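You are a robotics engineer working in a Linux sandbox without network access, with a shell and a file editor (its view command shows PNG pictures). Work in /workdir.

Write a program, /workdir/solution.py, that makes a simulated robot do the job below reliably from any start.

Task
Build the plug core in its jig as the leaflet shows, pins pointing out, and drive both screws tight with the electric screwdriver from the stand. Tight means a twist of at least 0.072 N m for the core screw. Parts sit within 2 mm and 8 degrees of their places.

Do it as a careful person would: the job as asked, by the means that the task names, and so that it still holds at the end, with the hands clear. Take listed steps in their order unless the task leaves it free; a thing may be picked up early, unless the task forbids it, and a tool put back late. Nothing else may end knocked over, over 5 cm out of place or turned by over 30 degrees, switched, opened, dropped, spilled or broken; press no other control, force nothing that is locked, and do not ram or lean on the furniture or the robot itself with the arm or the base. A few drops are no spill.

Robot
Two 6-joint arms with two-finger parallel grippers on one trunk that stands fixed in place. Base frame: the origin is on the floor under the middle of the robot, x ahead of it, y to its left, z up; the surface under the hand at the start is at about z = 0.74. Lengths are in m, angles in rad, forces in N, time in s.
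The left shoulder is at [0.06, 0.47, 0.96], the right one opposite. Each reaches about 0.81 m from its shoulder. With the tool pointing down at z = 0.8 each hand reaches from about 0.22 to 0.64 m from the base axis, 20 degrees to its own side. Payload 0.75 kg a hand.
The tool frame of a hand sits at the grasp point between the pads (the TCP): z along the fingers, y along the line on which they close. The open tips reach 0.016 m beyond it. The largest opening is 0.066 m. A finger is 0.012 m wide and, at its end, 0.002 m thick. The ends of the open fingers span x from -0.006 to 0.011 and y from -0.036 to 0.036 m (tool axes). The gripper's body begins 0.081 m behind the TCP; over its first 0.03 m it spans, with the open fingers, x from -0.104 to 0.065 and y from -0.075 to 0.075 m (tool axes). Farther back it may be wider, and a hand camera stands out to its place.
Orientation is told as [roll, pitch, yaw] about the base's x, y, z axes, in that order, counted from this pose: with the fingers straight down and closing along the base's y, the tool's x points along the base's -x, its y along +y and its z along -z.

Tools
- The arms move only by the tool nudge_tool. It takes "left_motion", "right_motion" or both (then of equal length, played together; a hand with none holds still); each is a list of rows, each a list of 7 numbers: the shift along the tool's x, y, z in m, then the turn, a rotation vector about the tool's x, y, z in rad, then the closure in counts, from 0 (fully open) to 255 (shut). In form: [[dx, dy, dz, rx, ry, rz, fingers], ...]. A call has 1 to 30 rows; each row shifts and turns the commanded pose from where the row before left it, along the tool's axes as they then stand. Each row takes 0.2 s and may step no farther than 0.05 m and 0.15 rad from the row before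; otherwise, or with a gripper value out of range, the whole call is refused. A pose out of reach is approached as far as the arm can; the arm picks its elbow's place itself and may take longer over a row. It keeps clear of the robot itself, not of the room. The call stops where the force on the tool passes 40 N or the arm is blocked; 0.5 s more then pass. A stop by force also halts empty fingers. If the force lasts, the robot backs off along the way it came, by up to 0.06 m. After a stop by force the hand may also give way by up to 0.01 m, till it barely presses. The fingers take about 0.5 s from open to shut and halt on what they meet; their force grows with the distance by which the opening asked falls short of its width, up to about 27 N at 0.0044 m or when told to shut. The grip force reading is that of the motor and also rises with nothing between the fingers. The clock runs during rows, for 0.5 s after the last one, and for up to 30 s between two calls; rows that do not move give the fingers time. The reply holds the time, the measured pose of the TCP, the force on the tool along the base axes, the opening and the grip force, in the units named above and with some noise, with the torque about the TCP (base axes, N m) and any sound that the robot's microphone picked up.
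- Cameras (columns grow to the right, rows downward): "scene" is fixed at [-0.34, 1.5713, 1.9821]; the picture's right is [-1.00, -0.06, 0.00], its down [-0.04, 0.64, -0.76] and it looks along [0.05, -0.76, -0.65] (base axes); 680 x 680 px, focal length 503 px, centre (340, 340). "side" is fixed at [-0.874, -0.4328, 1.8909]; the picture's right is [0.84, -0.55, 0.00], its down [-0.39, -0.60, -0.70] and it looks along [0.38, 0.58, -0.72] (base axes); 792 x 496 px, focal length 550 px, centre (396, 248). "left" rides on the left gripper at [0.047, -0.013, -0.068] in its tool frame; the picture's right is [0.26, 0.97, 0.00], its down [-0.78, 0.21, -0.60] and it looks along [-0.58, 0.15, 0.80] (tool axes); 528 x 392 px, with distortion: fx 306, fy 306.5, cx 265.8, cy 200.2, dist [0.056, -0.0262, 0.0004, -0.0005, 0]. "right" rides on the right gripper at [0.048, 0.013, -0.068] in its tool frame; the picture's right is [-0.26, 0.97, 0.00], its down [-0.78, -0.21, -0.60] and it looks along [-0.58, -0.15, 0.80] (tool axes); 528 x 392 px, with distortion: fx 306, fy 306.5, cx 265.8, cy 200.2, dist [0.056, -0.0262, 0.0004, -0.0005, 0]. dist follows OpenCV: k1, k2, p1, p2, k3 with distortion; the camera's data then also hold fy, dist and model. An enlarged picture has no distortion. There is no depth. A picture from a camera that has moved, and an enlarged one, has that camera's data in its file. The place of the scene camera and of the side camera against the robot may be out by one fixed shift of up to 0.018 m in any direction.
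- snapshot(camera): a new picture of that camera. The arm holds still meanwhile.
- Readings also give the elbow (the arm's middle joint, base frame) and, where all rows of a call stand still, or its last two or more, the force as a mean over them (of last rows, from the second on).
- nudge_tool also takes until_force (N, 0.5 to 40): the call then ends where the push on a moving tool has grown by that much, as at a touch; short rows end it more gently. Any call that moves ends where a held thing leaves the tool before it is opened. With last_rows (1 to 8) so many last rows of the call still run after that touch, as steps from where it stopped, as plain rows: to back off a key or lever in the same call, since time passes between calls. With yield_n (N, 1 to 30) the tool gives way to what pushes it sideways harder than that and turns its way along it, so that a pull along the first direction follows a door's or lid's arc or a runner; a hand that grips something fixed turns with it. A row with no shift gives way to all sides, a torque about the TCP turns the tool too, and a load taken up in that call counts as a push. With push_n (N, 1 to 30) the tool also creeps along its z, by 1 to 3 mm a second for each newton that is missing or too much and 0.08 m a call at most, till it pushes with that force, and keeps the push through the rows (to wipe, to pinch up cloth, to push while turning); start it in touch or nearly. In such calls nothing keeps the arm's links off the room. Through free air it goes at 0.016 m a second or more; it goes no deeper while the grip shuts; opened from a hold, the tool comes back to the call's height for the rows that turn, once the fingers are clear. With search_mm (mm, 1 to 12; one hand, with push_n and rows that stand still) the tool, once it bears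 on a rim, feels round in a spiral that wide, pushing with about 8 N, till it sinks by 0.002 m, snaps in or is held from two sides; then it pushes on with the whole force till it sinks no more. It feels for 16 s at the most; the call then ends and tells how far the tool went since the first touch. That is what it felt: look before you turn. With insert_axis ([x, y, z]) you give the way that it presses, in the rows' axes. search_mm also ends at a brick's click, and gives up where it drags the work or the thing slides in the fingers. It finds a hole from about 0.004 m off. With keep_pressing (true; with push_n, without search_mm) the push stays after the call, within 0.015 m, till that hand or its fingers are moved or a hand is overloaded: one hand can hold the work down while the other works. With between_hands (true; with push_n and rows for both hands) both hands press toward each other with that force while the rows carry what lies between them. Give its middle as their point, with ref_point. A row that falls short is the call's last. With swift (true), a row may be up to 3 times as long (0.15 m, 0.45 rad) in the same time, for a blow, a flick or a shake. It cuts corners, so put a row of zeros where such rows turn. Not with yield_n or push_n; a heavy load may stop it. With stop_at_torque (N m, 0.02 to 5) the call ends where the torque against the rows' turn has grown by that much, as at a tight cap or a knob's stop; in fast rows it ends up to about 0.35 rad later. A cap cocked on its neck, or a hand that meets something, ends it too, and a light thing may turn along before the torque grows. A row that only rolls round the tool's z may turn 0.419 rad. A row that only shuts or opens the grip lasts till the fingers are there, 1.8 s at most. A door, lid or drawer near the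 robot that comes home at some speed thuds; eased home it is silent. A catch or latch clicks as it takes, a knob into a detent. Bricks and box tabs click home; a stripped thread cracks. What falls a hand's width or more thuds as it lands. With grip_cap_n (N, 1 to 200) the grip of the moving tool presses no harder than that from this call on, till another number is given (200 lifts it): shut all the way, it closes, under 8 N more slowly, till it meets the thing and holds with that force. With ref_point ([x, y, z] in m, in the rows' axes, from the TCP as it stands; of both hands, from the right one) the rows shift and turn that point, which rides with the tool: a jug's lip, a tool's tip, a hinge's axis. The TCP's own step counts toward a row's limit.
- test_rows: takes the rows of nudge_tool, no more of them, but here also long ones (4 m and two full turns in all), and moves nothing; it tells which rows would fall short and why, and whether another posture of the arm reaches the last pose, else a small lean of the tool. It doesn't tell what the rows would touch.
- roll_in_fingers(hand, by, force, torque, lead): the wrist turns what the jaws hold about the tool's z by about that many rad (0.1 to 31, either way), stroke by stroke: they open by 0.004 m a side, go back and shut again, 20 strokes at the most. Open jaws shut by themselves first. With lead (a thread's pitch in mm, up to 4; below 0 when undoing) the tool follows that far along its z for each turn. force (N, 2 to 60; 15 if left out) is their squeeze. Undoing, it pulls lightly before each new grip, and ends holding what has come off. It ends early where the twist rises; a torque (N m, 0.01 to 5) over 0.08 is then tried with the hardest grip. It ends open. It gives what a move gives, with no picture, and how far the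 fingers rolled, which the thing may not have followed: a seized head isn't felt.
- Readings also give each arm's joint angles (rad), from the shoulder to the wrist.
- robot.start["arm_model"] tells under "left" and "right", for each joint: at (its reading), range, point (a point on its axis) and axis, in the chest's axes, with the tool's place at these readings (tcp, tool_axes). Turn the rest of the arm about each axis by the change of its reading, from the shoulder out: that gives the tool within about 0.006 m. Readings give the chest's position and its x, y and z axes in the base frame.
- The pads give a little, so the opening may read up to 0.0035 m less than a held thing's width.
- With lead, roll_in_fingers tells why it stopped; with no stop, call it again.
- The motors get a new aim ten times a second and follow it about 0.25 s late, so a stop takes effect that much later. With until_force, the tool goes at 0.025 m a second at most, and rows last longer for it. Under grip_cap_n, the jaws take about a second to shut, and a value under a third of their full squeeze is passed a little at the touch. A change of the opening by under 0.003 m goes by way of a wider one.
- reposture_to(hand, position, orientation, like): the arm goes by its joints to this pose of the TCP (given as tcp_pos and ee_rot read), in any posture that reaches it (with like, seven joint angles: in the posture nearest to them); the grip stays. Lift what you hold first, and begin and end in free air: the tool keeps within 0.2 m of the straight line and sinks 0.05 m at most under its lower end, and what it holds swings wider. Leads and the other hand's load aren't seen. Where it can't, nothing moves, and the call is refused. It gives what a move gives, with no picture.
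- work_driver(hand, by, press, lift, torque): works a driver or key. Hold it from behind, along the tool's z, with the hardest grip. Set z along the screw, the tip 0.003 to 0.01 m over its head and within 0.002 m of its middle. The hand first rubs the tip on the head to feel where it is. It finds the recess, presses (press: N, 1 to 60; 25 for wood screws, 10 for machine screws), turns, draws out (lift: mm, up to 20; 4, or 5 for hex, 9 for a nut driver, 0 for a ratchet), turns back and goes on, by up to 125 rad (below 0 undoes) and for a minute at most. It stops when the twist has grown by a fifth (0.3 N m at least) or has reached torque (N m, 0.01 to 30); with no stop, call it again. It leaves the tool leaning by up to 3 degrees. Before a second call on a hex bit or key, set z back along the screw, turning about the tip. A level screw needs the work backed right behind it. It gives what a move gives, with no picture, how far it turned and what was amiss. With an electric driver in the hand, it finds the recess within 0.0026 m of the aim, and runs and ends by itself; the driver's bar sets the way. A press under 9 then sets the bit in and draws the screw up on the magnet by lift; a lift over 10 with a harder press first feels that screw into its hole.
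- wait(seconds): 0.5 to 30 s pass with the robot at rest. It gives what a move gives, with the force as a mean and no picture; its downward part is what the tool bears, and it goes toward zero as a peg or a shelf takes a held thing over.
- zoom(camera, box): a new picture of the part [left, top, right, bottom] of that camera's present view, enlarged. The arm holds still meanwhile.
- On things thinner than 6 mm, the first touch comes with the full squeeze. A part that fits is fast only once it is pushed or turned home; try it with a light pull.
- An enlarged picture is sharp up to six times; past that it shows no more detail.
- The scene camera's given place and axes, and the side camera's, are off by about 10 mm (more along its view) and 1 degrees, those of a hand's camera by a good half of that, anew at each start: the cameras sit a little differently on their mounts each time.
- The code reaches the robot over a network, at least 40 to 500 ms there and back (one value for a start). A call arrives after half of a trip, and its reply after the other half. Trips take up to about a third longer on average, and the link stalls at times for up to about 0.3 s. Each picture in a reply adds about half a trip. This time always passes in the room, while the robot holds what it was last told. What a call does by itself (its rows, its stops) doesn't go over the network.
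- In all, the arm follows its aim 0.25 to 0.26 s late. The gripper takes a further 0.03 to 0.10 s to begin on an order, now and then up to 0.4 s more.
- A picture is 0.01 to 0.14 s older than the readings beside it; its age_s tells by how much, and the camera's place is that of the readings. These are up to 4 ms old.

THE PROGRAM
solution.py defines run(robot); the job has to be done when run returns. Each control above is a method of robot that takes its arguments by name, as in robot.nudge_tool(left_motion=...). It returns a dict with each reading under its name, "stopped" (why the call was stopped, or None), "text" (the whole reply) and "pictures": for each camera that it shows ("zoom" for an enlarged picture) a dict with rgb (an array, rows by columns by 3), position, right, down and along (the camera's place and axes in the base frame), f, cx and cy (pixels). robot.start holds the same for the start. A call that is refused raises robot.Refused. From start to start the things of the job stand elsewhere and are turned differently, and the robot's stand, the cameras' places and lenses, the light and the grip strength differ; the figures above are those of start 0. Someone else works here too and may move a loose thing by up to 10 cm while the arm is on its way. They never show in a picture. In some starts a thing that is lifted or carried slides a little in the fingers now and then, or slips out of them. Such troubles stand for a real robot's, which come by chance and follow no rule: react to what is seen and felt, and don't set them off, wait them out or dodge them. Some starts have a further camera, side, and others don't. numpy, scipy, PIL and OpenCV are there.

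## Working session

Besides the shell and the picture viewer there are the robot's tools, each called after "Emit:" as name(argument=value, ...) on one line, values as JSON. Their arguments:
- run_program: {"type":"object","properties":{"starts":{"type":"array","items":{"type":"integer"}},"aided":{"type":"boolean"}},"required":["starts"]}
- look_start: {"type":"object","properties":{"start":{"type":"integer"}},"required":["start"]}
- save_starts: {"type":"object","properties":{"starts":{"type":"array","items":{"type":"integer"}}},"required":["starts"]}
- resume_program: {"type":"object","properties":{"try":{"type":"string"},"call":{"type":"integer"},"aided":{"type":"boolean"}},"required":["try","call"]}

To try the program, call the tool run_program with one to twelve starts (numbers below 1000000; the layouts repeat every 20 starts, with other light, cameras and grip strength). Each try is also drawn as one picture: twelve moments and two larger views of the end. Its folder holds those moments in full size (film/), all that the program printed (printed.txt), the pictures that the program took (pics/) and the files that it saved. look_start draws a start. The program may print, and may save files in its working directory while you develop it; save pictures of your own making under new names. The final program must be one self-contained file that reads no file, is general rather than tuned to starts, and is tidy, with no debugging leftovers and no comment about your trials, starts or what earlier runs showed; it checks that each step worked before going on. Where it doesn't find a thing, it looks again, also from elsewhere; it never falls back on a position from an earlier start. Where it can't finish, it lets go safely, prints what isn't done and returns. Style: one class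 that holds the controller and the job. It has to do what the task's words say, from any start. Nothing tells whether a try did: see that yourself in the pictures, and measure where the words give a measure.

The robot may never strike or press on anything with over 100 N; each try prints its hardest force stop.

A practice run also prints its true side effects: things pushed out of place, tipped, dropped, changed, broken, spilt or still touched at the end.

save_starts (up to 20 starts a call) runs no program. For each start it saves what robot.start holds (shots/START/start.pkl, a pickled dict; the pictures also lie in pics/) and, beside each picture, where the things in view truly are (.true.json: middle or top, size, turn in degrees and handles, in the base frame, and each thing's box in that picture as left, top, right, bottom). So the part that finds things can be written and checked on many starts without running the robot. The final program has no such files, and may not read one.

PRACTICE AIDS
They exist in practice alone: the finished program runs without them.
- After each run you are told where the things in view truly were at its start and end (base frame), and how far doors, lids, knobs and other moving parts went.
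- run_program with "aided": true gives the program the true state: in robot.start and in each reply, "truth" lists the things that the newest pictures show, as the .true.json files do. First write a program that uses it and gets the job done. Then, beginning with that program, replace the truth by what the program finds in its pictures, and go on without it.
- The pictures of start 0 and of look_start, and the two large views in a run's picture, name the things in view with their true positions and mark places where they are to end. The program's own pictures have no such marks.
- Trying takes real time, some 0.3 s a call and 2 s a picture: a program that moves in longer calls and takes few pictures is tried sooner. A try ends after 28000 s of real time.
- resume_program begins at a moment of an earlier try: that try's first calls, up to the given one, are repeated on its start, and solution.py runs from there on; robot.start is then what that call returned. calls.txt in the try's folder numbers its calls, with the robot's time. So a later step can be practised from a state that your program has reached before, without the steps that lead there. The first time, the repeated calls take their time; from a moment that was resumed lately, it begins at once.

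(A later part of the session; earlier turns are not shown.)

```bash
cd /workdir && ls src dev && wc -l src/*.py && cat src/a_geom.py src/b_shapes.py
```

```text
dev:
base.py
bk.py
depth.py
drv.pkl
e2.py
e3.py
e4.py
e5.py
e6.py
e7.py
e8.py
ed.py
fing.pkl
full.py
harness.py
kin.py
lay.py
m1.py
m10.py
m11.py
m12.py
m13.py
m14.py
m2.py
m3.py
m4.py
m5.py
m6.py
m7.py
m8.py
m9.py
mod.py
mont.py
mv.py
ov.py
p1.py
p2.py
p3.py
p4.py
st.py
standv.pkl
t1.py
t2.py
t3.py
t4.py
t5.py
t6.py
t7.py
t8.py
t9.py
top.py
util.py

src:
a_geom.py
b_shapes.py
c_vision.py
d_arm.py
e_job.py
f_handle.py
g_drive.py
  180 src/a_geom.py
  111 src/b_shapes.py
  296 src/c_vision.py
  219 src/d_arm.py
  531 src/e_job.py
  285 src/f_handle.py
  158 src/g_drive.py
 1780 total
"""Builds the plug core in its jig and drives both screws.

The arms are soft and their readings are off by millimetres and degrees, so every fine move is
steered by the hand's own camera: solid models of the parts are fitted to the edges in its picture.
Lengths are in metres, except that shapes are written down in millimetres.
"""
import itertools

import cv2
import numpy as np
from scipy.spatial.transform import Rotation

MM = 0.001
DEG = np.pi / 180
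HANDS = ("left", "right")
TABLE = 0.74
UP = np.array([0.0, 0.0, 1.0])
FINGERS_DOWN = np.diag([-1.0, 1.0, -1.0])


# ---------------------------------------------------------------- poses

def frame(rotation=None, position=(0, 0, 0)):
    pose = np.eye(4)
    if rotation is not None:
        pose[:3, :3] = rotation
    pose[:3, 3] = position
    return pose


def inverse(pose):
    return frame(pose[:3, :3].T, -pose[:3, :3].T @ pose[:3, 3])


def about_y(angle):
    c, s = np.cos(angle), np.sin(angle)
    return np.array([[c, 0, s], [0, 1, 0], [-s, 0, c]])


def about_z(angle):
    c, s = np.cos(angle), np.sin(angle)
    return np.array([[c, -s, 0], [s, c, 0], [0, 0, 1]])


def turn(vector):
    return Rotation.from_rotvec(vector).as_matrix()


def turn_vector(rotation):
    return Rotation.from_matrix(rotation).as_rotvec()


def apply(pose, points):
    return np.asarray(points) @ pose[:3, :3].T + pose[:3, 3]


def shifted(pose, shift):
    return frame(pose[:3, :3], pose[:3, 3] + shift)


def moved(pose, step):
    """The pose after a shift and a turn (six numbers) along its own axes."""
    return pose @ frame(turn(step[3:]), step[:3])


def step_between(start, end):
    """The six numbers by which `moved` leads from start to end."""
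    change = inverse(start) @ end
    return np.r_[change[:3, 3], turn_vector(change[:3, :3])]


def yaw_of(pose):
    return np.arctan2(pose[1, 0], pose[0, 0])


def wrapped(angle):
    return (angle + np.pi) % (2 * np.pi) - np.pi


def length(vector):
    return np.linalg.norm(vector, axis=-1)


def unit(vector):
    return vector / np.maximum(length(vector), 1e-12)[..., None]


def lattice(xs, ys, zs):
    return np.array(list(itertools.product(xs, ys, zs)), float)


def spread(x, y, z, roll, pitch, yaw):
    """Six standard deviations of a pose, given in millimetres and degrees."""
    return np.array([x * MM, y * MM, z * MM, roll * DEG, pitch * DEG, yaw * DEG])


# ---------------------------------------------------------------- solids

def arc(radius, start=0, end=360, centre=(0, 0), count=24):
    angles = np.linspace(start, end, count, endpoint=end - start != 360) * DEG
    return np.c_[np.cos(angles), np.sin(angles)] * radius + centre


def box(x0, x1, y0, y1, radius=0):
    if not radius:
        return np.array([(x1, y1), (x0, y1), (x0, y0), (x1, y0)], float)
    corners = box(x0 + radius, x1 - radius, y0 + radius, y1 - radius)
    return np.vstack([arc(radius, 90 * k, 90 * k + 90, c, 5) for k, c in enumerate(corners)])


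def keyhole(radius, nose, half_width):
    angle = np.arcsin(half_width / radius) / DEG
    return np.vstack([arc(radius, angle, 360 - angle, count=36), (nose, -half_width), (nose, half_width)])


def inset(outline, distance):
    inward = unit(np.roll(outline, -1, 0) - outline)[:, ::-1] * (-1, 1)
    before = np.roll(inward, 1, 0)
    return outline + distance * (inward + before) / (1 + np.sum(inward * before, 1))[:, None]


def prism(outline, z0, z1, colour, top=None, pockets=(), wall=None, trust=(1, 1, 0.3), pose=None, bevel=0):
    """Faces and edges of an upright solid with an anticlockwise outline.

    `top` is the upper outline where it differs, a pocket is (outline, height of its floor, shade),
    and `trust` weighs the upper, upright and lower edges as evidence in a picture.
    """
    pose = np.eye(4) if pose is None else pose
    colour = np.array(colour, float)
    wall = 0.6 * colour if wall is None else np.array(wall, float)
    axis = pose[:3, 2]
    faces, edges = [], []

    def ring(points, z):
        return apply(pose, np.c_[points, np.full(len(points), z)] * MM)

    def add_walls(rings, shades, weights):
        count = len(rings[0])
        bands = [unit(np.cross(np.roll(high, -1, 0) - low, high - np.roll(low, -1, 0)))
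                 for low, high in zip(rings, rings[1:])]
        normals = [[-axis] * count, *bands, [axis] * count]
        for (k, low), i in itertools.product(enumerate(rings), range(count)):
            j = (i + 1) % count
            edges.append((low[i], low[j], normals[k][i], normals[k + 1][i], weights[2 * (2 * k < len(rings))]))
            if k < len(bands):
                high = rings[k + 1]
                faces.append(([np.array([low[i], low[j], high[j], high[i]])], bands[k][i], shades[k]))
                edges.append((low[i], high[i], bands[k][i - 1], bands[k][i], weights[1]))

    rings, shades = [ring(outline, z0 + bevel), ring(outline if top is None else top, z1 - bevel)], [wall]
    if bevel:
        rings, shades = [ring(inset(outline, bevel), z0), *rings, ring(inset(outline, bevel), z1)], [wall, wall, colour]
    add_walls(rings, shades, trust)
    lid = [rings[-1]]
    for rim, floor, shade in pockets:
        lid.append(ring(rim[::-1], z1))
        add_walls([ring(rim[::-1], floor), lid[-1]], [shade * colour], (trust[0], 0, 0))
        faces.append(([ring(rim, floor)], axis, shade * colour))
    faces += [(lid, axis, colour), (rings[:1], -axis, wall)]
    return faces, [edge for edge in edges if edge[4] > 0]


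def solid(*prisms):
    """Several prisms as one model, in arrays."""
    faces = [face for part in prisms for face in part[0]]
    edges = [edge for part in prisms for edge in part[1]]
    loops, count = [], 0
    for face in faces:
        ends = count + np.cumsum([0] + [len(loop) for loop in face[0]])
        loops.append([slice(a, b) for a, b in zip(ends, ends[1:])])
        count = ends[-1]
    model = {"points": np.vstack([loop for face in faces for loop in face[0]]), "loops": loops,
             "centre": np.array([face[0][0].mean(0) for face in faces]),
             "normal": np.array([face[1] for face in faces]),
             "colour": np.array([face[2] for face in faces])}
    for k, key in enumerate(("start", "end", "one side", "other side", "trust")):
        model[key] = np.array([edge[k] for edge in edges])
    return model


# ---------------------------------------------------------------- the things of the job

GREEN, BLUE, ORANGE, RED = (62, 110, 88), (60, 105, 220), (225, 100, 55), (205, 45, 40)
BLACK, GREY, STEEL, PALE = (45, 45, 46), (112, 118, 126), (175, 180, 182), (205, 208, 200)
IVORY, BRASS, CHROME = (245, 242, 220), (225, 195, 105), (130, 134, 136)

JIG_FLOOR, SHELL_FLANGE, SHELL_TOP, SLOT_FLOOR, STAND_TOP = 12.0, 8.0, 12.0, 4.0, 70.0
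SCREW_HOLE, SCREW_LENGTH, SCREW_TRAVEL = 16.5, 21.0, 4.6
FOOTPRINTS = {"shell": (50, 50), "fork": (22, 4), "divider": (26, 3), "cutout": (8, 12), "carrier": (11, 17),
              "cover": (50, 50), "screw": (5, 5)}
POCKETS = {"first fork": (-52, 22), "second fork": (0, 22), "divider": (54, 22), "cutout": (-62, -22),
           "carrier": (-22, -22), "first screw": (32, -22), "second screw": (64, -22)}


def kind_of(name):
    return name.split()[-1]


def at(x, y, z):
    return frame(None, np.array([x, y, z]) * MM)


def jig_shape():
    rear = np.vstack([(-14.1, 31.1), box(-36.2, 0, -31.1, 31.1, 5)[5:15], (-14.1, -31.1),
                      arc(25.6, 236.5, 123.5, count=14)])
    corners = box(0, 46.3, -31.1, 31.1, 5)
    front = np.vstack([(14.1, -31.1), corners[15:], corners[:5], (14.1, 31.1), arc(25.6, 56.5, 29.3, count=4),
                       (35.6, 12.5), (35.6, -12.5), arc(25.6, -29.3, -56.5, count=4)])
    return solid(prism(box(-62, 62, -46, 46, 5), 0, JIG_FLOOR, STEEL, wall=GREEN, trust=(0.5, 0, 0)),
                 *[prism(pad, JIG_FLOOR, JIG_FLOOR + 6, IVORY, trust=(1, 0, 0)) for pad in (rear, front)])


def holder_shape():
    pockets = []
    for name, place in POCKETS.items():
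        x, y = np.array(FOOTPRINTS[kind_of(name)]) / 2 + 0.8
        pockets.append(((arc(x, count=16) if kind_of(name) == "screw" else box(-x, x, -y, y)) + place, SLOT_FLOOR, 0.5))
    return solid(prism(box(-82, 82, -41.85, 41.85, 7.8), 0, 10, ORANGE, wall=0.4 * np.array(ORANGE), pockets=pockets))


def shell_shape():
    slots = [box(-5.45, 17.35, 4.25, 9.3), box(-5.45, 17.35, -9.3, -4.25), box(-7.95, 18.85, -2.05, 2.05),
             box(-18.4, -9.7, -6.35, 6.35), box(20.65, 32.4, -8.9, 8.9),
             arc(2.75, centre=(0, SCREW_HOLE), count=16), arc(2.75, centre=(0, -SCREW_HOLE), count=16)]
    return solid(prism(keyhole(25, 35, 12), 0, SHELL_FLANGE, 0.75 * np.array(GREY)),
                 prism(keyhole(22, 35, 12), SHELL_FLANGE, SHELL_TOP, GREY, wall=0.5 * np.array(GREY),
                       pockets=[(slot, SLOT_FLOOR, 0.3) for slot in slots], trust=(1, 1, 0)))


def cover_shape():
    holes = [(arc(2.95, centre=(0, y), count=16), 14.5, 0.3) for y in (SCREW_HOLE, -SCREW_HOLE)]
    return solid(prism(arc(25, 30, 330, count=36), 0, 14, GREY, trust=(0, 1, 0.3)),
                 prism(keyhole(25, 32.9, 11.1), 14, 16, GREY, pockets=holes))


def fork_shape():
    prongs = [prism(box(x, x + 7.9, -2, 2), 10, 16, BRASS, trust=(0.6, 0.3, 0), bevel=0.5) for x in (-11, 3.1)]
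    return solid(prism(box(-11, 11, -2, 2), 0, 11.2, BRASS, trust=(0.6, 0.6, 1), bevel=0.4), *prongs)


def carrier_shape():
    pins = [prism(box(5.5, 23.5, y - 0.75, y + 0.75), 7, 13, PALE, trust=(1, 0, 0)) for y in (-6.35, 6.35)]
    return solid(prism(box(-5.5, 5.5, -8.5, 8.5), 0, 16, 1.3 * np.array(BLACK)), *pins)


def screw_shape():
    return solid(prism(arc(2.5, count=16), 0, 16, BLACK, wall=BLACK),
                 prism(arc(4.3), 16, 21, BLACK, wall=BLACK, trust=(1, 1, 1)))


def driver_shape():
    chrome, plastic = {"wall": CHROME, "trust": (1, 1, 1)}, {"wall": BLACK, "trust": (1, 1, 1)}
    return solid(prism(arc(0.85, count=12), 0, 5.5, CHROME, top=arc(2.9, count=12), **chrome),
                 prism(arc(2.9, count=12), 5.5, 23, CHROME, **chrome),
                 prism(arc(3.35, count=12), 23, 86, CHROME, wall=CHROME, trust=(0, 0.5, 0)),
                 prism(arc(7), 86, 94, BLACK, top=arc(13.8), **plastic),
                 prism(arc(13.8), 94, 117, BLACK, **plastic),
                 prism(box(-21, 21, -21, 21, 6), 116, 220, BLACK, bevel=2.8, **plastic),
                 prism(box(-4, 4, -30, -13), 99, 107, RED, wall=RED, trust=(0.3, 0.3, 0.3)))


def finger_section(z, opening, side):
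    """The outline of one finger at the height z of the tool's frame."""
    x0, x1, inner, outer = (np.interp(z, (-81, -50, -30, 15.5), row) for row in
                            ((-30, -23.1, -16.3, -0.8), (22, 22.2, 18.2, 9.1), (4, 5, 4.4, 0.2), (28, 28, 21.7, 1.7)))
    return box(x0, x1, *sorted(side * (opening / 2 + y) for y in (inner, outer)))


def fingers_shape(opening):
    return solid(*[prism(finger_section(z0, opening, side), z0, z1, BLACK, top=finger_section(z1, opening, side),
                         wall=BLACK, trust=(trust, trust, 0))
                   for side in (1, -1) for z0, z1, trust in ((-30, 15.5, 1), (-50, -30, 0), (-70, -50, 0))])


SHAPES = {
    "jig": jig_shape(), "shell": shell_shape(), "cover": cover_shape(), "fork": fork_shape(),
    "carrier": carrier_shape(), "screw": screw_shape(), "driver": driver_shape(), "holder": holder_shape(),
    "divider": solid(prism(box(-13, 13, -1.5, 1.5), 0, 16, 1.3 * np.array(BLACK))),
    "cutout": solid(prism(box(-4, 4, -6, 6), 0, 16, IVORY, wall=0.7 * np.array(IVORY), trust=(1, 1, 1))),
    "tray": solid(prism(box(-105, 105, -55, 55, 12), 0, 14, BLUE, pockets=[(box(-99, 99, -49, 49, 9), 4, 0.95)])),
    "stand": solid(prism(box(-52, 52, -35.4, 35.4), 0, STAND_TOP, PALE, wall=0.72 * np.array(PALE),
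                         pockets=[(arc(5.3, count=16), 6, 0.3)], trust=(1, 1, 0.5)),
                   prism(box(-72, 72, -10, 10), 0, 5, STEEL, trust=(0, 0, 0))),
    "leaflet": solid(prism(box(-210, 210, 0, 193), 0, 265, PALE, top=box(-210, 210, 130, 140), wall=PALE)),
}


def size_of(name):
    return np.ptp(SHAPES[kind_of(name)]["points"], axis=0).max()
```

```bash
cd /workdir && cat src/c_vision.py
```

```text
# ---------------------------------------------------------------- pictures

NEAR = 0.01


def project(picture, points):
    """Pixels of points given in the camera's frame."""
    return points[..., :2] / np.maximum(points[..., 2:], 1e-4) * picture["f"] + picture["centre"]


def sight_lines(picture, pixels):
    flat = (np.asarray(pixels, float) - picture["centre"]) / picture["f"]
    return np.concatenate([flat, np.ones_like(flat[..., :1])], -1)


def as_picture(reply):
    return {"rgb": reply["rgb"].astype(np.float32), "f": reply["f"],
            "centre": np.array([reply["cx"], reply["cy"]]) - 0.5}


def shrunk(picture, factor):
    rgb = cv2.resize(picture["rgb"], None, fx=1 / factor, fy=1 / factor, interpolation=cv2.INTER_AREA)
    return {"rgb": rgb, "f": picture["f"] / factor, "centre": (picture["centre"] + 0.5) / factor - 0.5}


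def sample(image, pixels, mode=cv2.INTER_LINEAR):
    grid = np.asarray(pixels, np.float32).reshape(len(pixels), -1, 2)
    values = cv2.remap(image, grid, None, mode, borderMode=cv2.BORDER_REPLICATE)
    return values.reshape(np.shape(pixels)[:-1] + image.shape[2:])


def in_front(loop):
    """The part of a polygon that lies in front of the camera."""
    kept = []
    for a, b in zip(loop, np.roll(loop, -1, 0)):
        if a[2] >= NEAR:
            kept.append(a)
        if (a[2] >= NEAR) != (b[2] >= NEAR):
            kept.append(a + (b - a) * (NEAR - a[2]) / (b[2] - a[2]))
    return np.array(kept).reshape(-1, 3)


def render(picture, bodies, ground):
    """Flat colours, inverse depth and body number at each pixel, for bodies posed in the camera's frame."""
    height, width = picture["rgb"].shape[:2]
    nearness = np.zeros((height, width), np.float32)
    face_at = np.zeros((height, width), np.int32)
    colours, owners = [ground], [-1]
    across = ((np.arange(width) - picture["centre"][0]) / picture["f"]).astype(np.float32)
    down = ((np.arange(height) - picture["centre"][1]) / picture["f"]).astype(np.float32)
    for number, body in enumerate(bodies):
        model, pose = body["model"], body["pose"]
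        points = apply(pose, model["points"])
        pixels = project(picture, points)
        normals = model["normal"] @ pose[:3, :3].T
        offsets = np.sum(normals * apply(pose, model["centre"]), 1)
        cut = points[:, 2].min() < NEAR
        for face in np.flatnonzero(offsets < -1e-6):
            loops = [project(picture, in_front(points[s])) if cut else pixels[s] for s in model["loops"][face]]
            if not len(loops[0]):
                continue
            x0, y0 = np.maximum(loops[0].min(0), 0).astype(int)
            x1, y1 = np.minimum(loops[0].max(0) + 2, (width, height)).astype(int)
            if x0 >= x1 or y0 >= y1:
                continue
            mask = np.zeros((y1 - y0, x1 - x0), np.uint8)
            cv2.fillPoly(mask, [((p - (x0, y0)) * 16).astype(np.int32) for p in loops if len(p)], 1, shift=4)
            a, b, c = (normals[face] / offsets[face]).tolist()
            depths = np.maximum(points[model["loops"][face][0], 2], NEAR)
            plane = np.clip(a * across[x0:x1] + (b * down[y0:y1, None] + c), 1 / depths.max(), 1 / depths.min())
            nearer = (mask > 0) & (plane > nearness[y0:y1, x0:x1])
            nearness[y0:y1, x0:x1][nearer] = plane[nearer]
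            face_at[y0:y1, x0:x1][nearer] = len(colours)
            colours.append(model["colour"][face])
            owners.append(number)
    return np.array(colours, np.float32)[face_at], nearness, np.array(owners, np.float32)[face_at]


def visible_edges(picture, body, drawing, spacing=5.0):
    """Points on the body's edges that should show, with the change of colour expected across each."""
    colours, nearness, _ = drawing
    model, pose = body["model"], body["pose"]
    start, end = apply(pose, model["start"]), apply(pose, model["end"])
    facing = [np.sum(model[side] @ pose[:3, :3].T * (start + end), 1) < 0 for side in ("one side", "other side")]
    sharp = np.sum(model["one side"] * model["other side"], 1) < 0.75
    shown = (facing[0] != facing[1]) | (facing[0] & facing[1] & sharp)
    lengths = np.minimum(length(project(picture, end) - project(picture, start)), 600) * shown
    ends = np.cumsum(lengths)
    along = np.arange(spacing / 2, ends[-1], spacing)
    edge = np.searchsorted(ends, along)
    share = ((ends[edge] - along) / lengths[edge])[:, None]
    local = model["start"][edge] * share + model["end"][edge] * (1 - share)
    points = apply(pose, local)
    pixels = project(picture, points)
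    tangent = unit(project(picture, points + 0.01 * (end - start)[edge]) - pixels)
    normal = tangent[:, ::-1] * (1, -1)
    found = {"local": local, "pixel": pixels, "normal": normal, "trust": model["trust"][edge],
             "change": np.zeros_like(local)}
    if not len(local):
        return found
    sides = pixels[:, None] + normal[:, None] * np.array([-1.6, 1.6])[:, None]
    colour = sample(colours, sides, cv2.INTER_NEAREST)
    change = colour[:, 1] - colour[:, 0]
    nearest = 1 / np.maximum(sample(nearness, sides, cv2.INTER_NEAREST).min(1), 1e-3)
    keep = (length(change) > 0.15 * length(colour.mean(1)) + 6) & (points[:, 2] > NEAR)
    keep &= points[:, 2] < nearest * (1 + 3 / picture["f"]) + 0.5 * MM
    keep &= np.all((pixels > 3) & (pixels < np.array(colours.shape[1::-1]) - 4), 1)
    found["change"] = unit(change)
    return {key: value[keep] for key, value in found.items()}


def edge_candidates(picture, edges, reach):
    """For each edge point the offsets (pixels along its normal) and strengths of the likeliest edges."""
    offsets = np.arange(-reach - 2, reach + 3)
    normal = edges["normal"][:, None]
    line = edges["pixel"][:, None] + normal * offsets[:, None]
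    profile = sum(sample(picture["rgb"], line + k * normal[..., ::-1] * (1, -1)) for k in (-2, -1, 0, 1, 2)) / 5
    slope = profile[:, 2:] - profile[:, :-2]
    rise = np.einsum("nkc,nc->nk", slope, edges["change"])
    before, here, after = rise[:, :-2], rise[:, 1:-1], rise[:, 2:]
    contrast = np.maximum(here, 0) ** 2 / (length(slope[:, 1:-1]) + 1) / (length(profile[:, 2:-2]) + 60)
    strength = np.where((here > before) & (here >= after), contrast ** 2 / (contrast ** 2 + 0.06 ** 2), 0)
    place = offsets[2:-2] + 0.5 * (after - before) / np.maximum(2 * here - before - after, 1e-6)
    best = np.argsort(-strength, 1)[:, :4]
    return np.clip(np.take_along_axis(place, best, 1), -99, 99), np.take_along_axis(strength, best, 1)


def edge_jacobian(picture, points, normal, pose):
    """How far edge points move along their normals (pixels) per step of the pose that carries them."""
    pull = np.c_[normal, -np.sum(normal * points[:, :2], 1) / points[:, 2]] * picture["f"] / points[:, 2:]
    return np.hstack([pull @ pose[:3, :3], np.cross(points - pose[:3, 3], pull) @ pose[:3, :3]])


def refine(picture, bodies, groups, ground, reaches=(10, 4)):
    """Fits bodies to the picture's edges, moving them in place.

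    A group has a `pose` (camera frame), the `spread` by which that may be off and the `step` taken
    so far; it carries all bodies that list it in their `groups`, and all groups that list it too.
    Each fitted body gets `match`, the share of its edges found, and `shown`, their length in pixels.
    """
    names = list(groups)
    stiffness = np.concatenate([groups[name]["spread"] for name in names]) ** -2.0
    fitted = [body for body in bodies if body.get("fitted", body["groups"])]
    for reach in reaches:
        drawing = render(picture, bodies, ground)
        parts = []
        for number, body in enumerate(fitted):
            edges = body["edges"] = visible_edges(picture, body, drawing)
            body["match"], body["shown"] = 0.0, 5.0 * edges["trust"].sum()
            if len(edges["trust"]):
                points = apply(body["pose"], edges["local"])
                rows = [edge_jacobian(picture, points, edges["normal"], groups[name]["pose"])
                        * (name in body["groups"]) for name in names]
                parts.append((np.hstack(rows), *edge_candidates(picture, edges, reach), edges["trust"],
                              np.full(len(points), number)))
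        if not parts:
            return
        rows, places, strengths, trust, owner = map(np.concatenate, zip(*parts))
        taken = np.concatenate([groups[name]["step"] for name in names])
        step = np.zeros(len(taken))
        for width in np.geomspace(0.6 * reach, max(0.9, 0.15 * reach), 12):
            odds = strengths * np.exp(-0.5 * ((places - (rows @ step)[:, None]) / width) ** 2)
            total = odds.sum(1) + 1e-9
            weight = trust * total / (total + 0.15) / 1.5 ** 2
            normal = rows.T @ (rows * weight[:, None]) + np.diag(stiffness)
            step = np.linalg.solve(normal, rows.T @ (weight * (odds * places).sum(1) / total) - stiffness * taken)
        hit = np.minimum(1, 3 * strengths * np.exp(-0.5 * ((places - (rows @ step)[:, None]) / 1.3) ** 2)).max(1)
        for number in np.unique(owner):
            fitted[number]["match"] = np.average(hit[owner == number], weights=trust[owner == number])
        covariance = np.linalg.inv(normal)
        for k, name in enumerate(names):
            groups[name]["doubt"] = covariance[6 * k:6 * k + 6, 6 * k:6 * k + 6]
            move_group(bodies, groups, name, step[6 * k:6 * k + 6])


def move_group(bodies, groups, name, step):
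    group = groups[name]
    axes, pivot = group["pose"][:3, :3], group["pose"][:3, 3]
    change = frame(turn(axes @ step[3:]), pivot + axes @ step[:3]) @ frame(None, -pivot)
    group["step"] = group["step"] + step
    for item in [*bodies, *groups.values()]:
        if item is group or name in item.get("groups", ()):
            item["pose"] = change @ item["pose"]


def slopes_of(picture, margin):
    """Colour gradients (rows by columns by 6), evened out for contrast, with a blank margin round them."""
    rgb = cv2.GaussianBlur(picture["rgb"], (0, 0), 0.8)
    slopes = np.concatenate([cv2.Sobel(rgb, -1, 1, 0), cv2.Sobel(rgb, -1, 0, 1)], 2)
    slopes /= (length(slopes) + 0.25 * (length(rgb) + 60))[..., None]
    return np.pad(slopes, ((margin, margin), (margin, margin), (0, 0)))


def best_shift(picture, bodies, groups, name, ground, reach, trials=((0, 0, 0, 0, 0, 0),)):
    """Slides a group over the picture by up to `reach` pixels, after each trial step.

    Returns how well its edges fit at best, and the step that brings it there.
    """
    drawing = render(picture, bodies, ground)
    members = [(body["pose"], visible_edges(picture, body, drawing, 2.0))
               for body in bodies if name in body["groups"] and body.get("fitted", True)]
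    points = np.vstack([apply(pose, edges["local"]) for pose, edges in members])
    if len(points) < 8:
        return 0.0, np.zeros(6)
    few = slice(None, None, 1 + len(points) // 300)
    normal, change, trust = (np.concatenate([edges[key] for _, edges in members])[few]
                             for key in ("normal", "change", "trust"))
    wanted = (normal[:, :, None] * change[:, None, :]).reshape(-1, 6).astype(np.float32)
    slopes = slopes_of(picture, reach)
    pose, size = groups[name]["pose"], 2 * reach + 1
    offsets = np.stack(np.meshgrid(np.arange(size), np.arange(size)), -1) - reach
    best = (-1.0, None)
    for trial in trials:
        tried = moved(pose, np.array(trial, float))
        there = apply(tried @ inverse(pose), points[few])
        pixels = np.clip(np.rint(project(picture, there)).astype(int), 0, np.array(picture["rgb"].shape[1::-1]) - 1)
        votes = sum(weight * np.maximum(slopes[y:y + size, x:x + size] @ want, 0) ** 2
                    for (x, y), want, weight in zip(pixels, wanted, trust.tolist())) / trust.sum()
        votes = votes * (1 - 0.12 * (length(offsets) / reach) ** 2)
        if votes.max() > best[0]:
            middle = there.mean(0)
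            sight = sight_lines(picture, project(picture, middle) + offsets.reshape(-1, 2)[votes.argmax()])
            best = (float(votes.max()), step_between(pose, shifted(tried, sight * middle[2] - middle)))
    return best


def copies(bodies, groups):
    return [dict(body) for body in bodies], {name: dict(group) for name, group in groups.items()}


def evidence(bodies):
    """The length of edges found, less a penalty for those missed, in pixels."""
    return sum(body["shown"] * (body["match"] - 0.5) for body in bodies if body["fitted"])


def track(picture, bodies, groups):
    """The bodies and groups fitted to the picture; a group that fits badly is sought farther off."""
    def settled(scene):
        refine(shrunk(picture, 2), *scene, GREEN, (8, 4))
        refine(picture, *scene, GREEN, (5, 3))
        return scene

    best = settled(copies(bodies, groups))
    small = shrunk(picture, 3)
    for number, name in enumerate(groups):
        if all(body["match"] > 0.85 for body in best[0] if body["name"] == name):
            continue
        scene = copies(*best) if number else copies(bodies, groups)
        move_group(*scene, name, -scene[1][name]["step"])
        doubt, distance = groups[name]["spread"], length(groups[name]["pose"][:3, 3])
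        reach = int(np.clip(3 * doubt[:3].max() / distance * small["f"], 3, 60))
        trials = np.pad(lattice(*[(0, -1.5 * angle, 1.5 * angle) if angle > 0.6 * doubt[3:].max() else (0,)
                                  for angle in doubt[3:]]), ((0, 0), (3, 0)))
        move_group(*scene, name, best_shift(small, *scene, name, GREEN, reach, trials)[1])
        best = max(best, settled(scene), key=lambda fit: evidence(fit[0]))
    return best


def colour_masks(picture):
    """Where the picture shows each colour of the job, judged against the green of the table."""
    def shades(rgb):
        return cv2.split(cv2.cvtColor(rgb, cv2.COLOR_RGB2HSV))

    rgb = cv2.GaussianBlur(picture["rgb"], (0, 0), 0.7)
    hue, depth, value = shades(rgb)
    table = (abs(hue - 155) < 35) & (depth > 0.2) & (value > 45)
    if table.mean() > 0.03:
        hue, depth, value = shades(rgb * np.float32(GREEN / np.median(rgb[table], 0)))
    return {"green": (abs(hue - 155) < 25) & (depth > 0.22) & (value > 55),
            "blue": (abs(hue - 222) < 22) & (depth > 0.45) & (value > 70),
            "orange": (abs(hue - 15) < 13) & (depth > 0.45) & (value > 110),
            "red": (abs(hue - 180) > 167) & (depth > 0.45) & (value > 90),
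            "brass": (abs(hue - 60) < 33) & (depth > 0.3) & (value > 70),
            "pale": (depth < 0.2) & (value > 145),
            "grey": (depth < np.where(abs(hue - 222) < 30, 0.42, 0.2)) & (value < 190),
            "black": (depth < 0.35) & (value < 70)}


def outline_fits(picture, votes, model, poses, reach):
    """Slides the model's outline in each pose over a map of votes; the poses so found, best first."""
    middle = model["points"].mean(0)
    centre = apply(poses[0], middle)
    scale = 24 * centre[2] / picture["f"] / length(model["points"] - middle).max()
    slack = int(reach / centre[2] * picture["f"] * scale) + 1
    corner = project(picture, centre) * scale - 32
    window = {"rgb": np.zeros((64, 64, 3)), "f": picture["f"] * scale, "centre": picture["centre"] * scale - corner}
    votes = cv2.warpAffine(votes, np.c_[np.eye(2) * scale, slack - corner], (64 + 2 * slack,) * 2)
    fits = []
    for pose in poses:
        outline = render(window, [{"model": model, "pose": pose}], GREEN)[2] + 1
        _, score, _, place = cv2.minMaxLoc(cv2.matchTemplate(votes, outline, cv2.TM_CCORR))
        shift = (np.array(place) - slack) * centre[2] / window["f"]
        fits.append((score / max(outline.sum(), 1), shifted(pose, np.r_[shift, 0])))
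    return sorted(fits, key=lambda fit: -fit[0])
```

```bash
cd /workdir && cat src/d_arm.py
```

```text
# ---------------------------------------------------------------- the arms

UPPER_ARM, FOREARM, HAND = 0.30594, 0.30, 0.19974
SHOULDERS = {"left": np.array([0.06, 0.47, 0.96]), "right": np.array([0.06, -0.47, 0.96])}
STRAIGHTEST = 0.3
LOWEST = np.array([-2.0, -1.2, STRAIGHTEST + 0.05, -2.9, 0.25, -2.9])
HIGHEST = np.array([2.0, 1.38, 2.6, 2.9, 2.1, 2.9])
PLAY = np.array([4.5, 11.0, 4.5, 2.5, 1.0, 3.0]) * 0.001
STIFFNESS = np.array([90.0, 265.0, 227.0, 90.0, 90.0, 15.0])
TIP = np.array([4.2, 0.0, 15.5]) * MM
PLATFORM_TOP, PLATFORM_EDGE = 0.834, 180


def forward(hand, joints):
    """The tool's pose for the angles of waist, shoulder, elbow and the three wrist joints."""
    upper_arm = about_z(joints[0]) @ about_y(joints[1])
    forearm = upper_arm @ about_y(joints[2])
    tool = forearm @ about_z(joints[3]) @ about_y(joints[4]) @ about_z(joints[5])
    return frame(tool, SHOULDERS[hand] + UPPER_ARM * upper_arm[:, 2] + FOREARM * forearm[:, 2] + HAND * tool[:, 2])


def backward(hand, poses):
    """Joint angles for one or many poses of the tool; the arm points at those out of reach."""
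    wrist = poses[..., :3, 3] - HAND * poses[..., :3, 2] - SHOULDERS[hand]
    span = length(wrist)
    waist = np.arctan2(wrist[..., 1], wrist[..., 0])
    elbow = np.arccos(np.clip((span ** 2 - UPPER_ARM ** 2 - FOREARM ** 2) / (2 * UPPER_ARM * FOREARM), -1, 1))
    elbow = np.maximum(elbow, STRAIGHTEST)
    shoulder = (np.arccos(wrist[..., 2] / span)
                - np.arctan2(FOREARM * np.sin(elbow), UPPER_ARM + FOREARM * np.cos(elbow)))
    forearm = Rotation.from_euler("ZY", np.stack([waist, shoulder + elbow], -1)).as_matrix()
    rest = forearm.swapaxes(-1, -2) @ poses[..., :3, :3]
    return np.stack([waist, shoulder, elbow, np.arctan2(rest[..., 1, 2], rest[..., 0, 2]),
                     np.arccos(np.clip(rest[..., 2, 2], -1, 1)), np.arctan2(rest[..., 2, 1], -rest[..., 2, 0])], -1)


def arm_jacobian(hand, joints, point):
    """How a point of the tool shifts and the tool turns (base axes) per radian of each joint."""
    rotation, pivot, axes, pivots = np.eye(3), SHOULDERS[hand], [], []
    for angle, axis, link in zip(joints, (2, 1, 1, 2, 1, 2), (0, UPPER_ARM, FOREARM, 0, 0, HAND)):
        rotation = rotation @ (about_z if axis == 2 else about_y)(angle)
        axes.append(rotation[:, axis])
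        pivots.append(pivot)
        pivot = pivot + link * rotation[:, 2]
    return np.hstack([np.cross(axes, pivot + rotation @ point - pivots), axes]).T


def gap_between(pose, goal, point):
    return np.r_[apply(goal, point) - apply(pose, point), turn_vector(goal[:3, :3] @ pose[:3, :3].T)]


def sag(hand, joints, load=0.0):
    """By how much the joints rest off their aim under the arm's own weight and a load (N) at the fingertips."""
    weight = np.array([0, 10.5, 8.5, 7.0, 7.0, 7.0])
    torques = weight * arm_jacobian(hand, joints, (-0.015, 0, -0.11))[2] + load * arm_jacobian(hand, joints, TIP)[2]
    return -torques / STIFFNESS


def joint_errors(joints, errors):
    """What the joint readings lack: a constant for each, and the bending of shoulder and elbow."""
    forearm = FOREARM * np.sin(joints[..., 1] + joints[..., 2])
    levers = np.stack([UPPER_ARM * np.sin(joints[..., 1]) + forearm, forearm], -1)
    return errors[:6] + levers * errors[6:8] @ np.eye(6)[1:3]


def true_pose(hand, joints, errors):
    """The tool's pose given the errors of the joints, of the hand's mounting, and a shift for the rest."""
    return shifted(moved(forward(hand, joints + joint_errors(joints, errors)), errors[8:14]), errors[14:])


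def strain(joints):
    """A cost that rises near the ends of the joints' ranges and is infinite beyond them."""
    room = np.minimum(joints - LOWEST, HIGHEST - joints)
    return np.where(room.min(-1) > 0, np.sum(np.clip(1 - room / 0.3, 0, 1) ** 2, -1) * 2, np.inf)


def hand_pose(tip, heading, pitch):
    """The tool with its fingertips at a point; with pitch they lean away from the camera's side."""
    rotation = about_z(heading) @ about_y(-pitch) @ FINGERS_DOWN
    return frame(rotation, tip - rotation @ TIP)


def raised(pose, height):
    return shifted(pose, height * UP)


def hand_points(opening):
    """Points on the fingertips, the fingers and the rest of the hand, in the tool's frame."""
    def fingers(heights):
        rims = [np.c_[finger_section(z, opening, side), [z] * 4] for z in heights for side in (1, -1)]
        return np.vstack([(rim * k + np.roll(rim, 1, 0) * (3 - k)) / 3 for rim in rims for k in range(3)])

    rail = lattice((-30, -5, 20), np.linspace(-75, 75, 9), (-81, -105))
    bracket = lattice((-104, -85, -65, -45), (-22, 0, 22), (-96, -120))
    camera = lattice((35, 62), (-28, -9, 9, 28), (-62, -95))
    wrist = np.vstack([np.c_[arc(35, count=8), [z] * 8] for z in range(-220, -110, 20)])
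    return [points * MM for points in (fingers((15.5, 13, 10.5, 8, 5.5, 3)), fingers(range(-72, 1, 9)),
                                       np.vstack([rail, bracket, camera, wrist]))]


def forearm_points(hand, joints):
    """Points along the underside of the forearm, for many postures."""
    waist, shoulder, forearm = joints[:, :1], joints[:, 1:2], joints[:, 1:2] + joints[:, 2:3]
    along = np.linspace(0, FOREARM, 12)
    out = UPPER_ARM * np.sin(shoulder) + along * np.sin(forearm)
    up = UPPER_ARM * np.cos(shoulder) + along * np.cos(forearm) - 0.035
    return np.concatenate([np.stack([out * np.cos(waist) - side * np.sin(waist),
                                     out * np.sin(waist) + side * np.cos(waist), up], -1)
                           for side in (-0.03, 0, 0.03)], 1) + SHOULDERS[hand]


# ---------------------------------------------------------------- room to move

def height_maps(bodies):
    """Heights over the bench in cells of a millimetre, widened by 0, 3, 10 and 22 cells."""
    above = frame(np.diag([1.0, -1.0, -1.0]), (0.45, 0, TABLE + 200))
    sheet = {"rgb": np.zeros((1600, 900, 0)), "f": 200 / MM, "centre": np.array([450.0, 800.0])}
    nearness = render(sheet, [dict(body, pose=inverse(above) @ body["pose"]) for body in bodies], GREEN)[1]
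    heights = np.maximum(above[2, 3] - 1 / np.maximum(nearness, 1e-3), TABLE).astype(np.float32)
    heights[:, :PLATFORM_EDGE] = PLATFORM_TOP
    return [cv2.dilate(heights, np.ones((2 * cells + 1,) * 2, np.uint8)) for cells in (0, 3, 10, 22)]


def height_under(heights, points):
    columns = np.clip(np.rint(points[..., 0] / MM).astype(int), 0, heights.shape[1] - 1)
    rows = np.clip(np.rint(800 - points[..., 1] / MM).astype(int), 0, heights.shape[0] - 1)
    return heights[rows, columns]


def headroom(heights, poses, points):
    """For each pose, how far the lowest of the points that it carries is above what lies under it."""
    placed = points @ poses[:, :3, :3].swapaxes(1, 2) + poses[:, None, :3, 3]
    return np.min(placed[..., 2] - height_under(heights, placed), 1)


# ---------------------------------------------------------------- ways to lie and to be held

SIDES = [(0, 0), (90, 0), (-90, 0), (180, 0), (0, -90), (0, 90)]
RESTS = {"fork": SIDES[:3], "divider": SIDES[:4], "carrier": SIDES[:5], "cutout": SIDES,
         "screw": [(83.6, 0), (-83.6, 0), (180, 0)], "driver": SIDES[1:3] + SIDES[4:]}
PAD = TIP - 5 * MM * UP
TIP_CORNERS = TIP + np.array([(-5, 0, 0), (5, 0, 0)]) * MM


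def laid_down(kind, rotation):
    """The thing in that attitude on a floor at z = 0, with its middle over the origin."""
    points = SHAPES[kind]["points"] @ rotation.T
    return frame(rotation, -np.r_[points.mean(0)[:2], points[:, 2].min()])


def resting_poses(kind):
    return [laid_down(kind, turn(np.r_[tilt, 0] * DEG)) for tilt in RESTS.get(kind, SIDES[:1])]


def leaning_poses(kind):
    """Attitudes some 25 degrees apart in which a thing may have come to lean against something."""
    steepest = 31 if size_of(kind) > 0.04 else 91 if kind in ("divider", "cutout") else 166
    sides = {"screw": 1, "fork": 180, "divider": 180, "cutout": 180}.get(kind, 360)
    return [laid_down(kind, turn((tilt * DEG, 0, 0)) @ about_z(side * DEG)) for tilt in range(15, steepest, 25)
            for side in np.arange(0, sides, min(60, 25 / np.sin(tilt * DEG)))]


def grips(across, width, cost, middle, leans, *levels):
    """Ways to pinch a thing along `across`, with the pads at `middle` (mm): the tool's pose, width and cost.

    A level is a direction that may be up, and how high the fingertips then are over the middle;
    the hand leans from the first such direction by each of the angles given.
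    """
    up, ways = levels[0][0], []
    for side, lean in itertools.product((1, -1), leans):
        back = turn(lean * DEG * across) @ up
        rotation = np.c_[np.cross(back, side * across), side * across, -back]
        corners = (TIP_CORNERS - PAD) @ rotation.T
        pad = np.array(middle) * MM + sum((level * MM - min(corners @ way)) * way for way, level in levels)
        camera_low = rotation[:, 0] @ up < 0 and len(levels) == 1
        ways.append((frame(rotation, pad - rotation @ PAD), width, cost + (lean / (25 if camera_low else 40)) ** 2))
    return ways


def block_grips(size, middle, costs):
    """Grips on a block that has any side up, and those by which it can be tipped over onto the next side."""
    def level(up, depth):
        half = abs(up @ size) / 2
        return up, max(half - depth, 0.8 - half)

    ways = []
    for across, width, cost in zip(np.eye(3), size, costs):
        for up in [turn(angle * DEG * across).round() @ np.roll(across, 1) for angle in range(0, 360, 90)]:
            if cost is None:
                break
            ways += grips(across, width, cost, middle, range(-48, 49, 6 if up[2] else 16), level(up, 8))
            ways += grips(across, width, cost + 2, middle, range(-48, 49, 8) if up[2] else (), level(up, 5.5))
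            ways += grips(across, width, cost + 1, middle, range(36, 55, 3),
                          level(up, 10.5), level(np.cross(across, up), 10.5))
    return ways


def round_grips(width, height, closings, cost):
    """Grips on an upright round thing; `cost` rises with the turn away from closing along its y."""
    return [way for closing in closings
            for way in grips(about_z(closing * DEG)[:, 0], width, cost[0] + cost[1] * abs(closing - 90),
                             (0, 0, height), range(-48, 49, 6), (UP, 0))]


def grip_table():
    ways = {kind: block_grips((*FOOTPRINTS[kind], 16), (0, 0, 8), costs) for kind, costs in
            (("fork", (0, 3, 2)), ("divider", (0, 3, 1)), ("cutout", (1, 0, 1)), ("carrier", (None, 0, 0)))}
    ways["screw"] = (block_grips((8.6, 8.6, 11), (0, 0, 15.5), (0, None, None))
                     + round_grips(8.6, 13, range(30, 180, 30), (0, 0)))
    ways["shell"] = (round_grips(50, 2.5, (80, 90, 100), (0, 0.02)) + round_grips(50, 4.7, range(40, 141, 10), (1.5, 0))
                     + grips(np.eye(3)[1], 24, 2, (29, 0, 4.7), range(-48, 49, 6), (UP, 0)))
    ways["cover"] = round_grips(50, 7, range(40, 141, 10), (0, 0.01)) + round_grips(50, 11, (60, 90, 120), (2, 0))
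    ways["driver"] = [(hand_pose(0.135 * UP, heading * DEG, pitch * DEG), 42, abs(pitch + 72) / 30 + heading % 180 / 9)
                      for heading in range(0, 360, 90) for pitch in range(-90, -64, 5)]
    return {kind: dict(zip(("pose", "width", "cost"), map(np.array, zip(*rows)))) for kind, rows in ways.items()}


GRIPS = grip_table()
```

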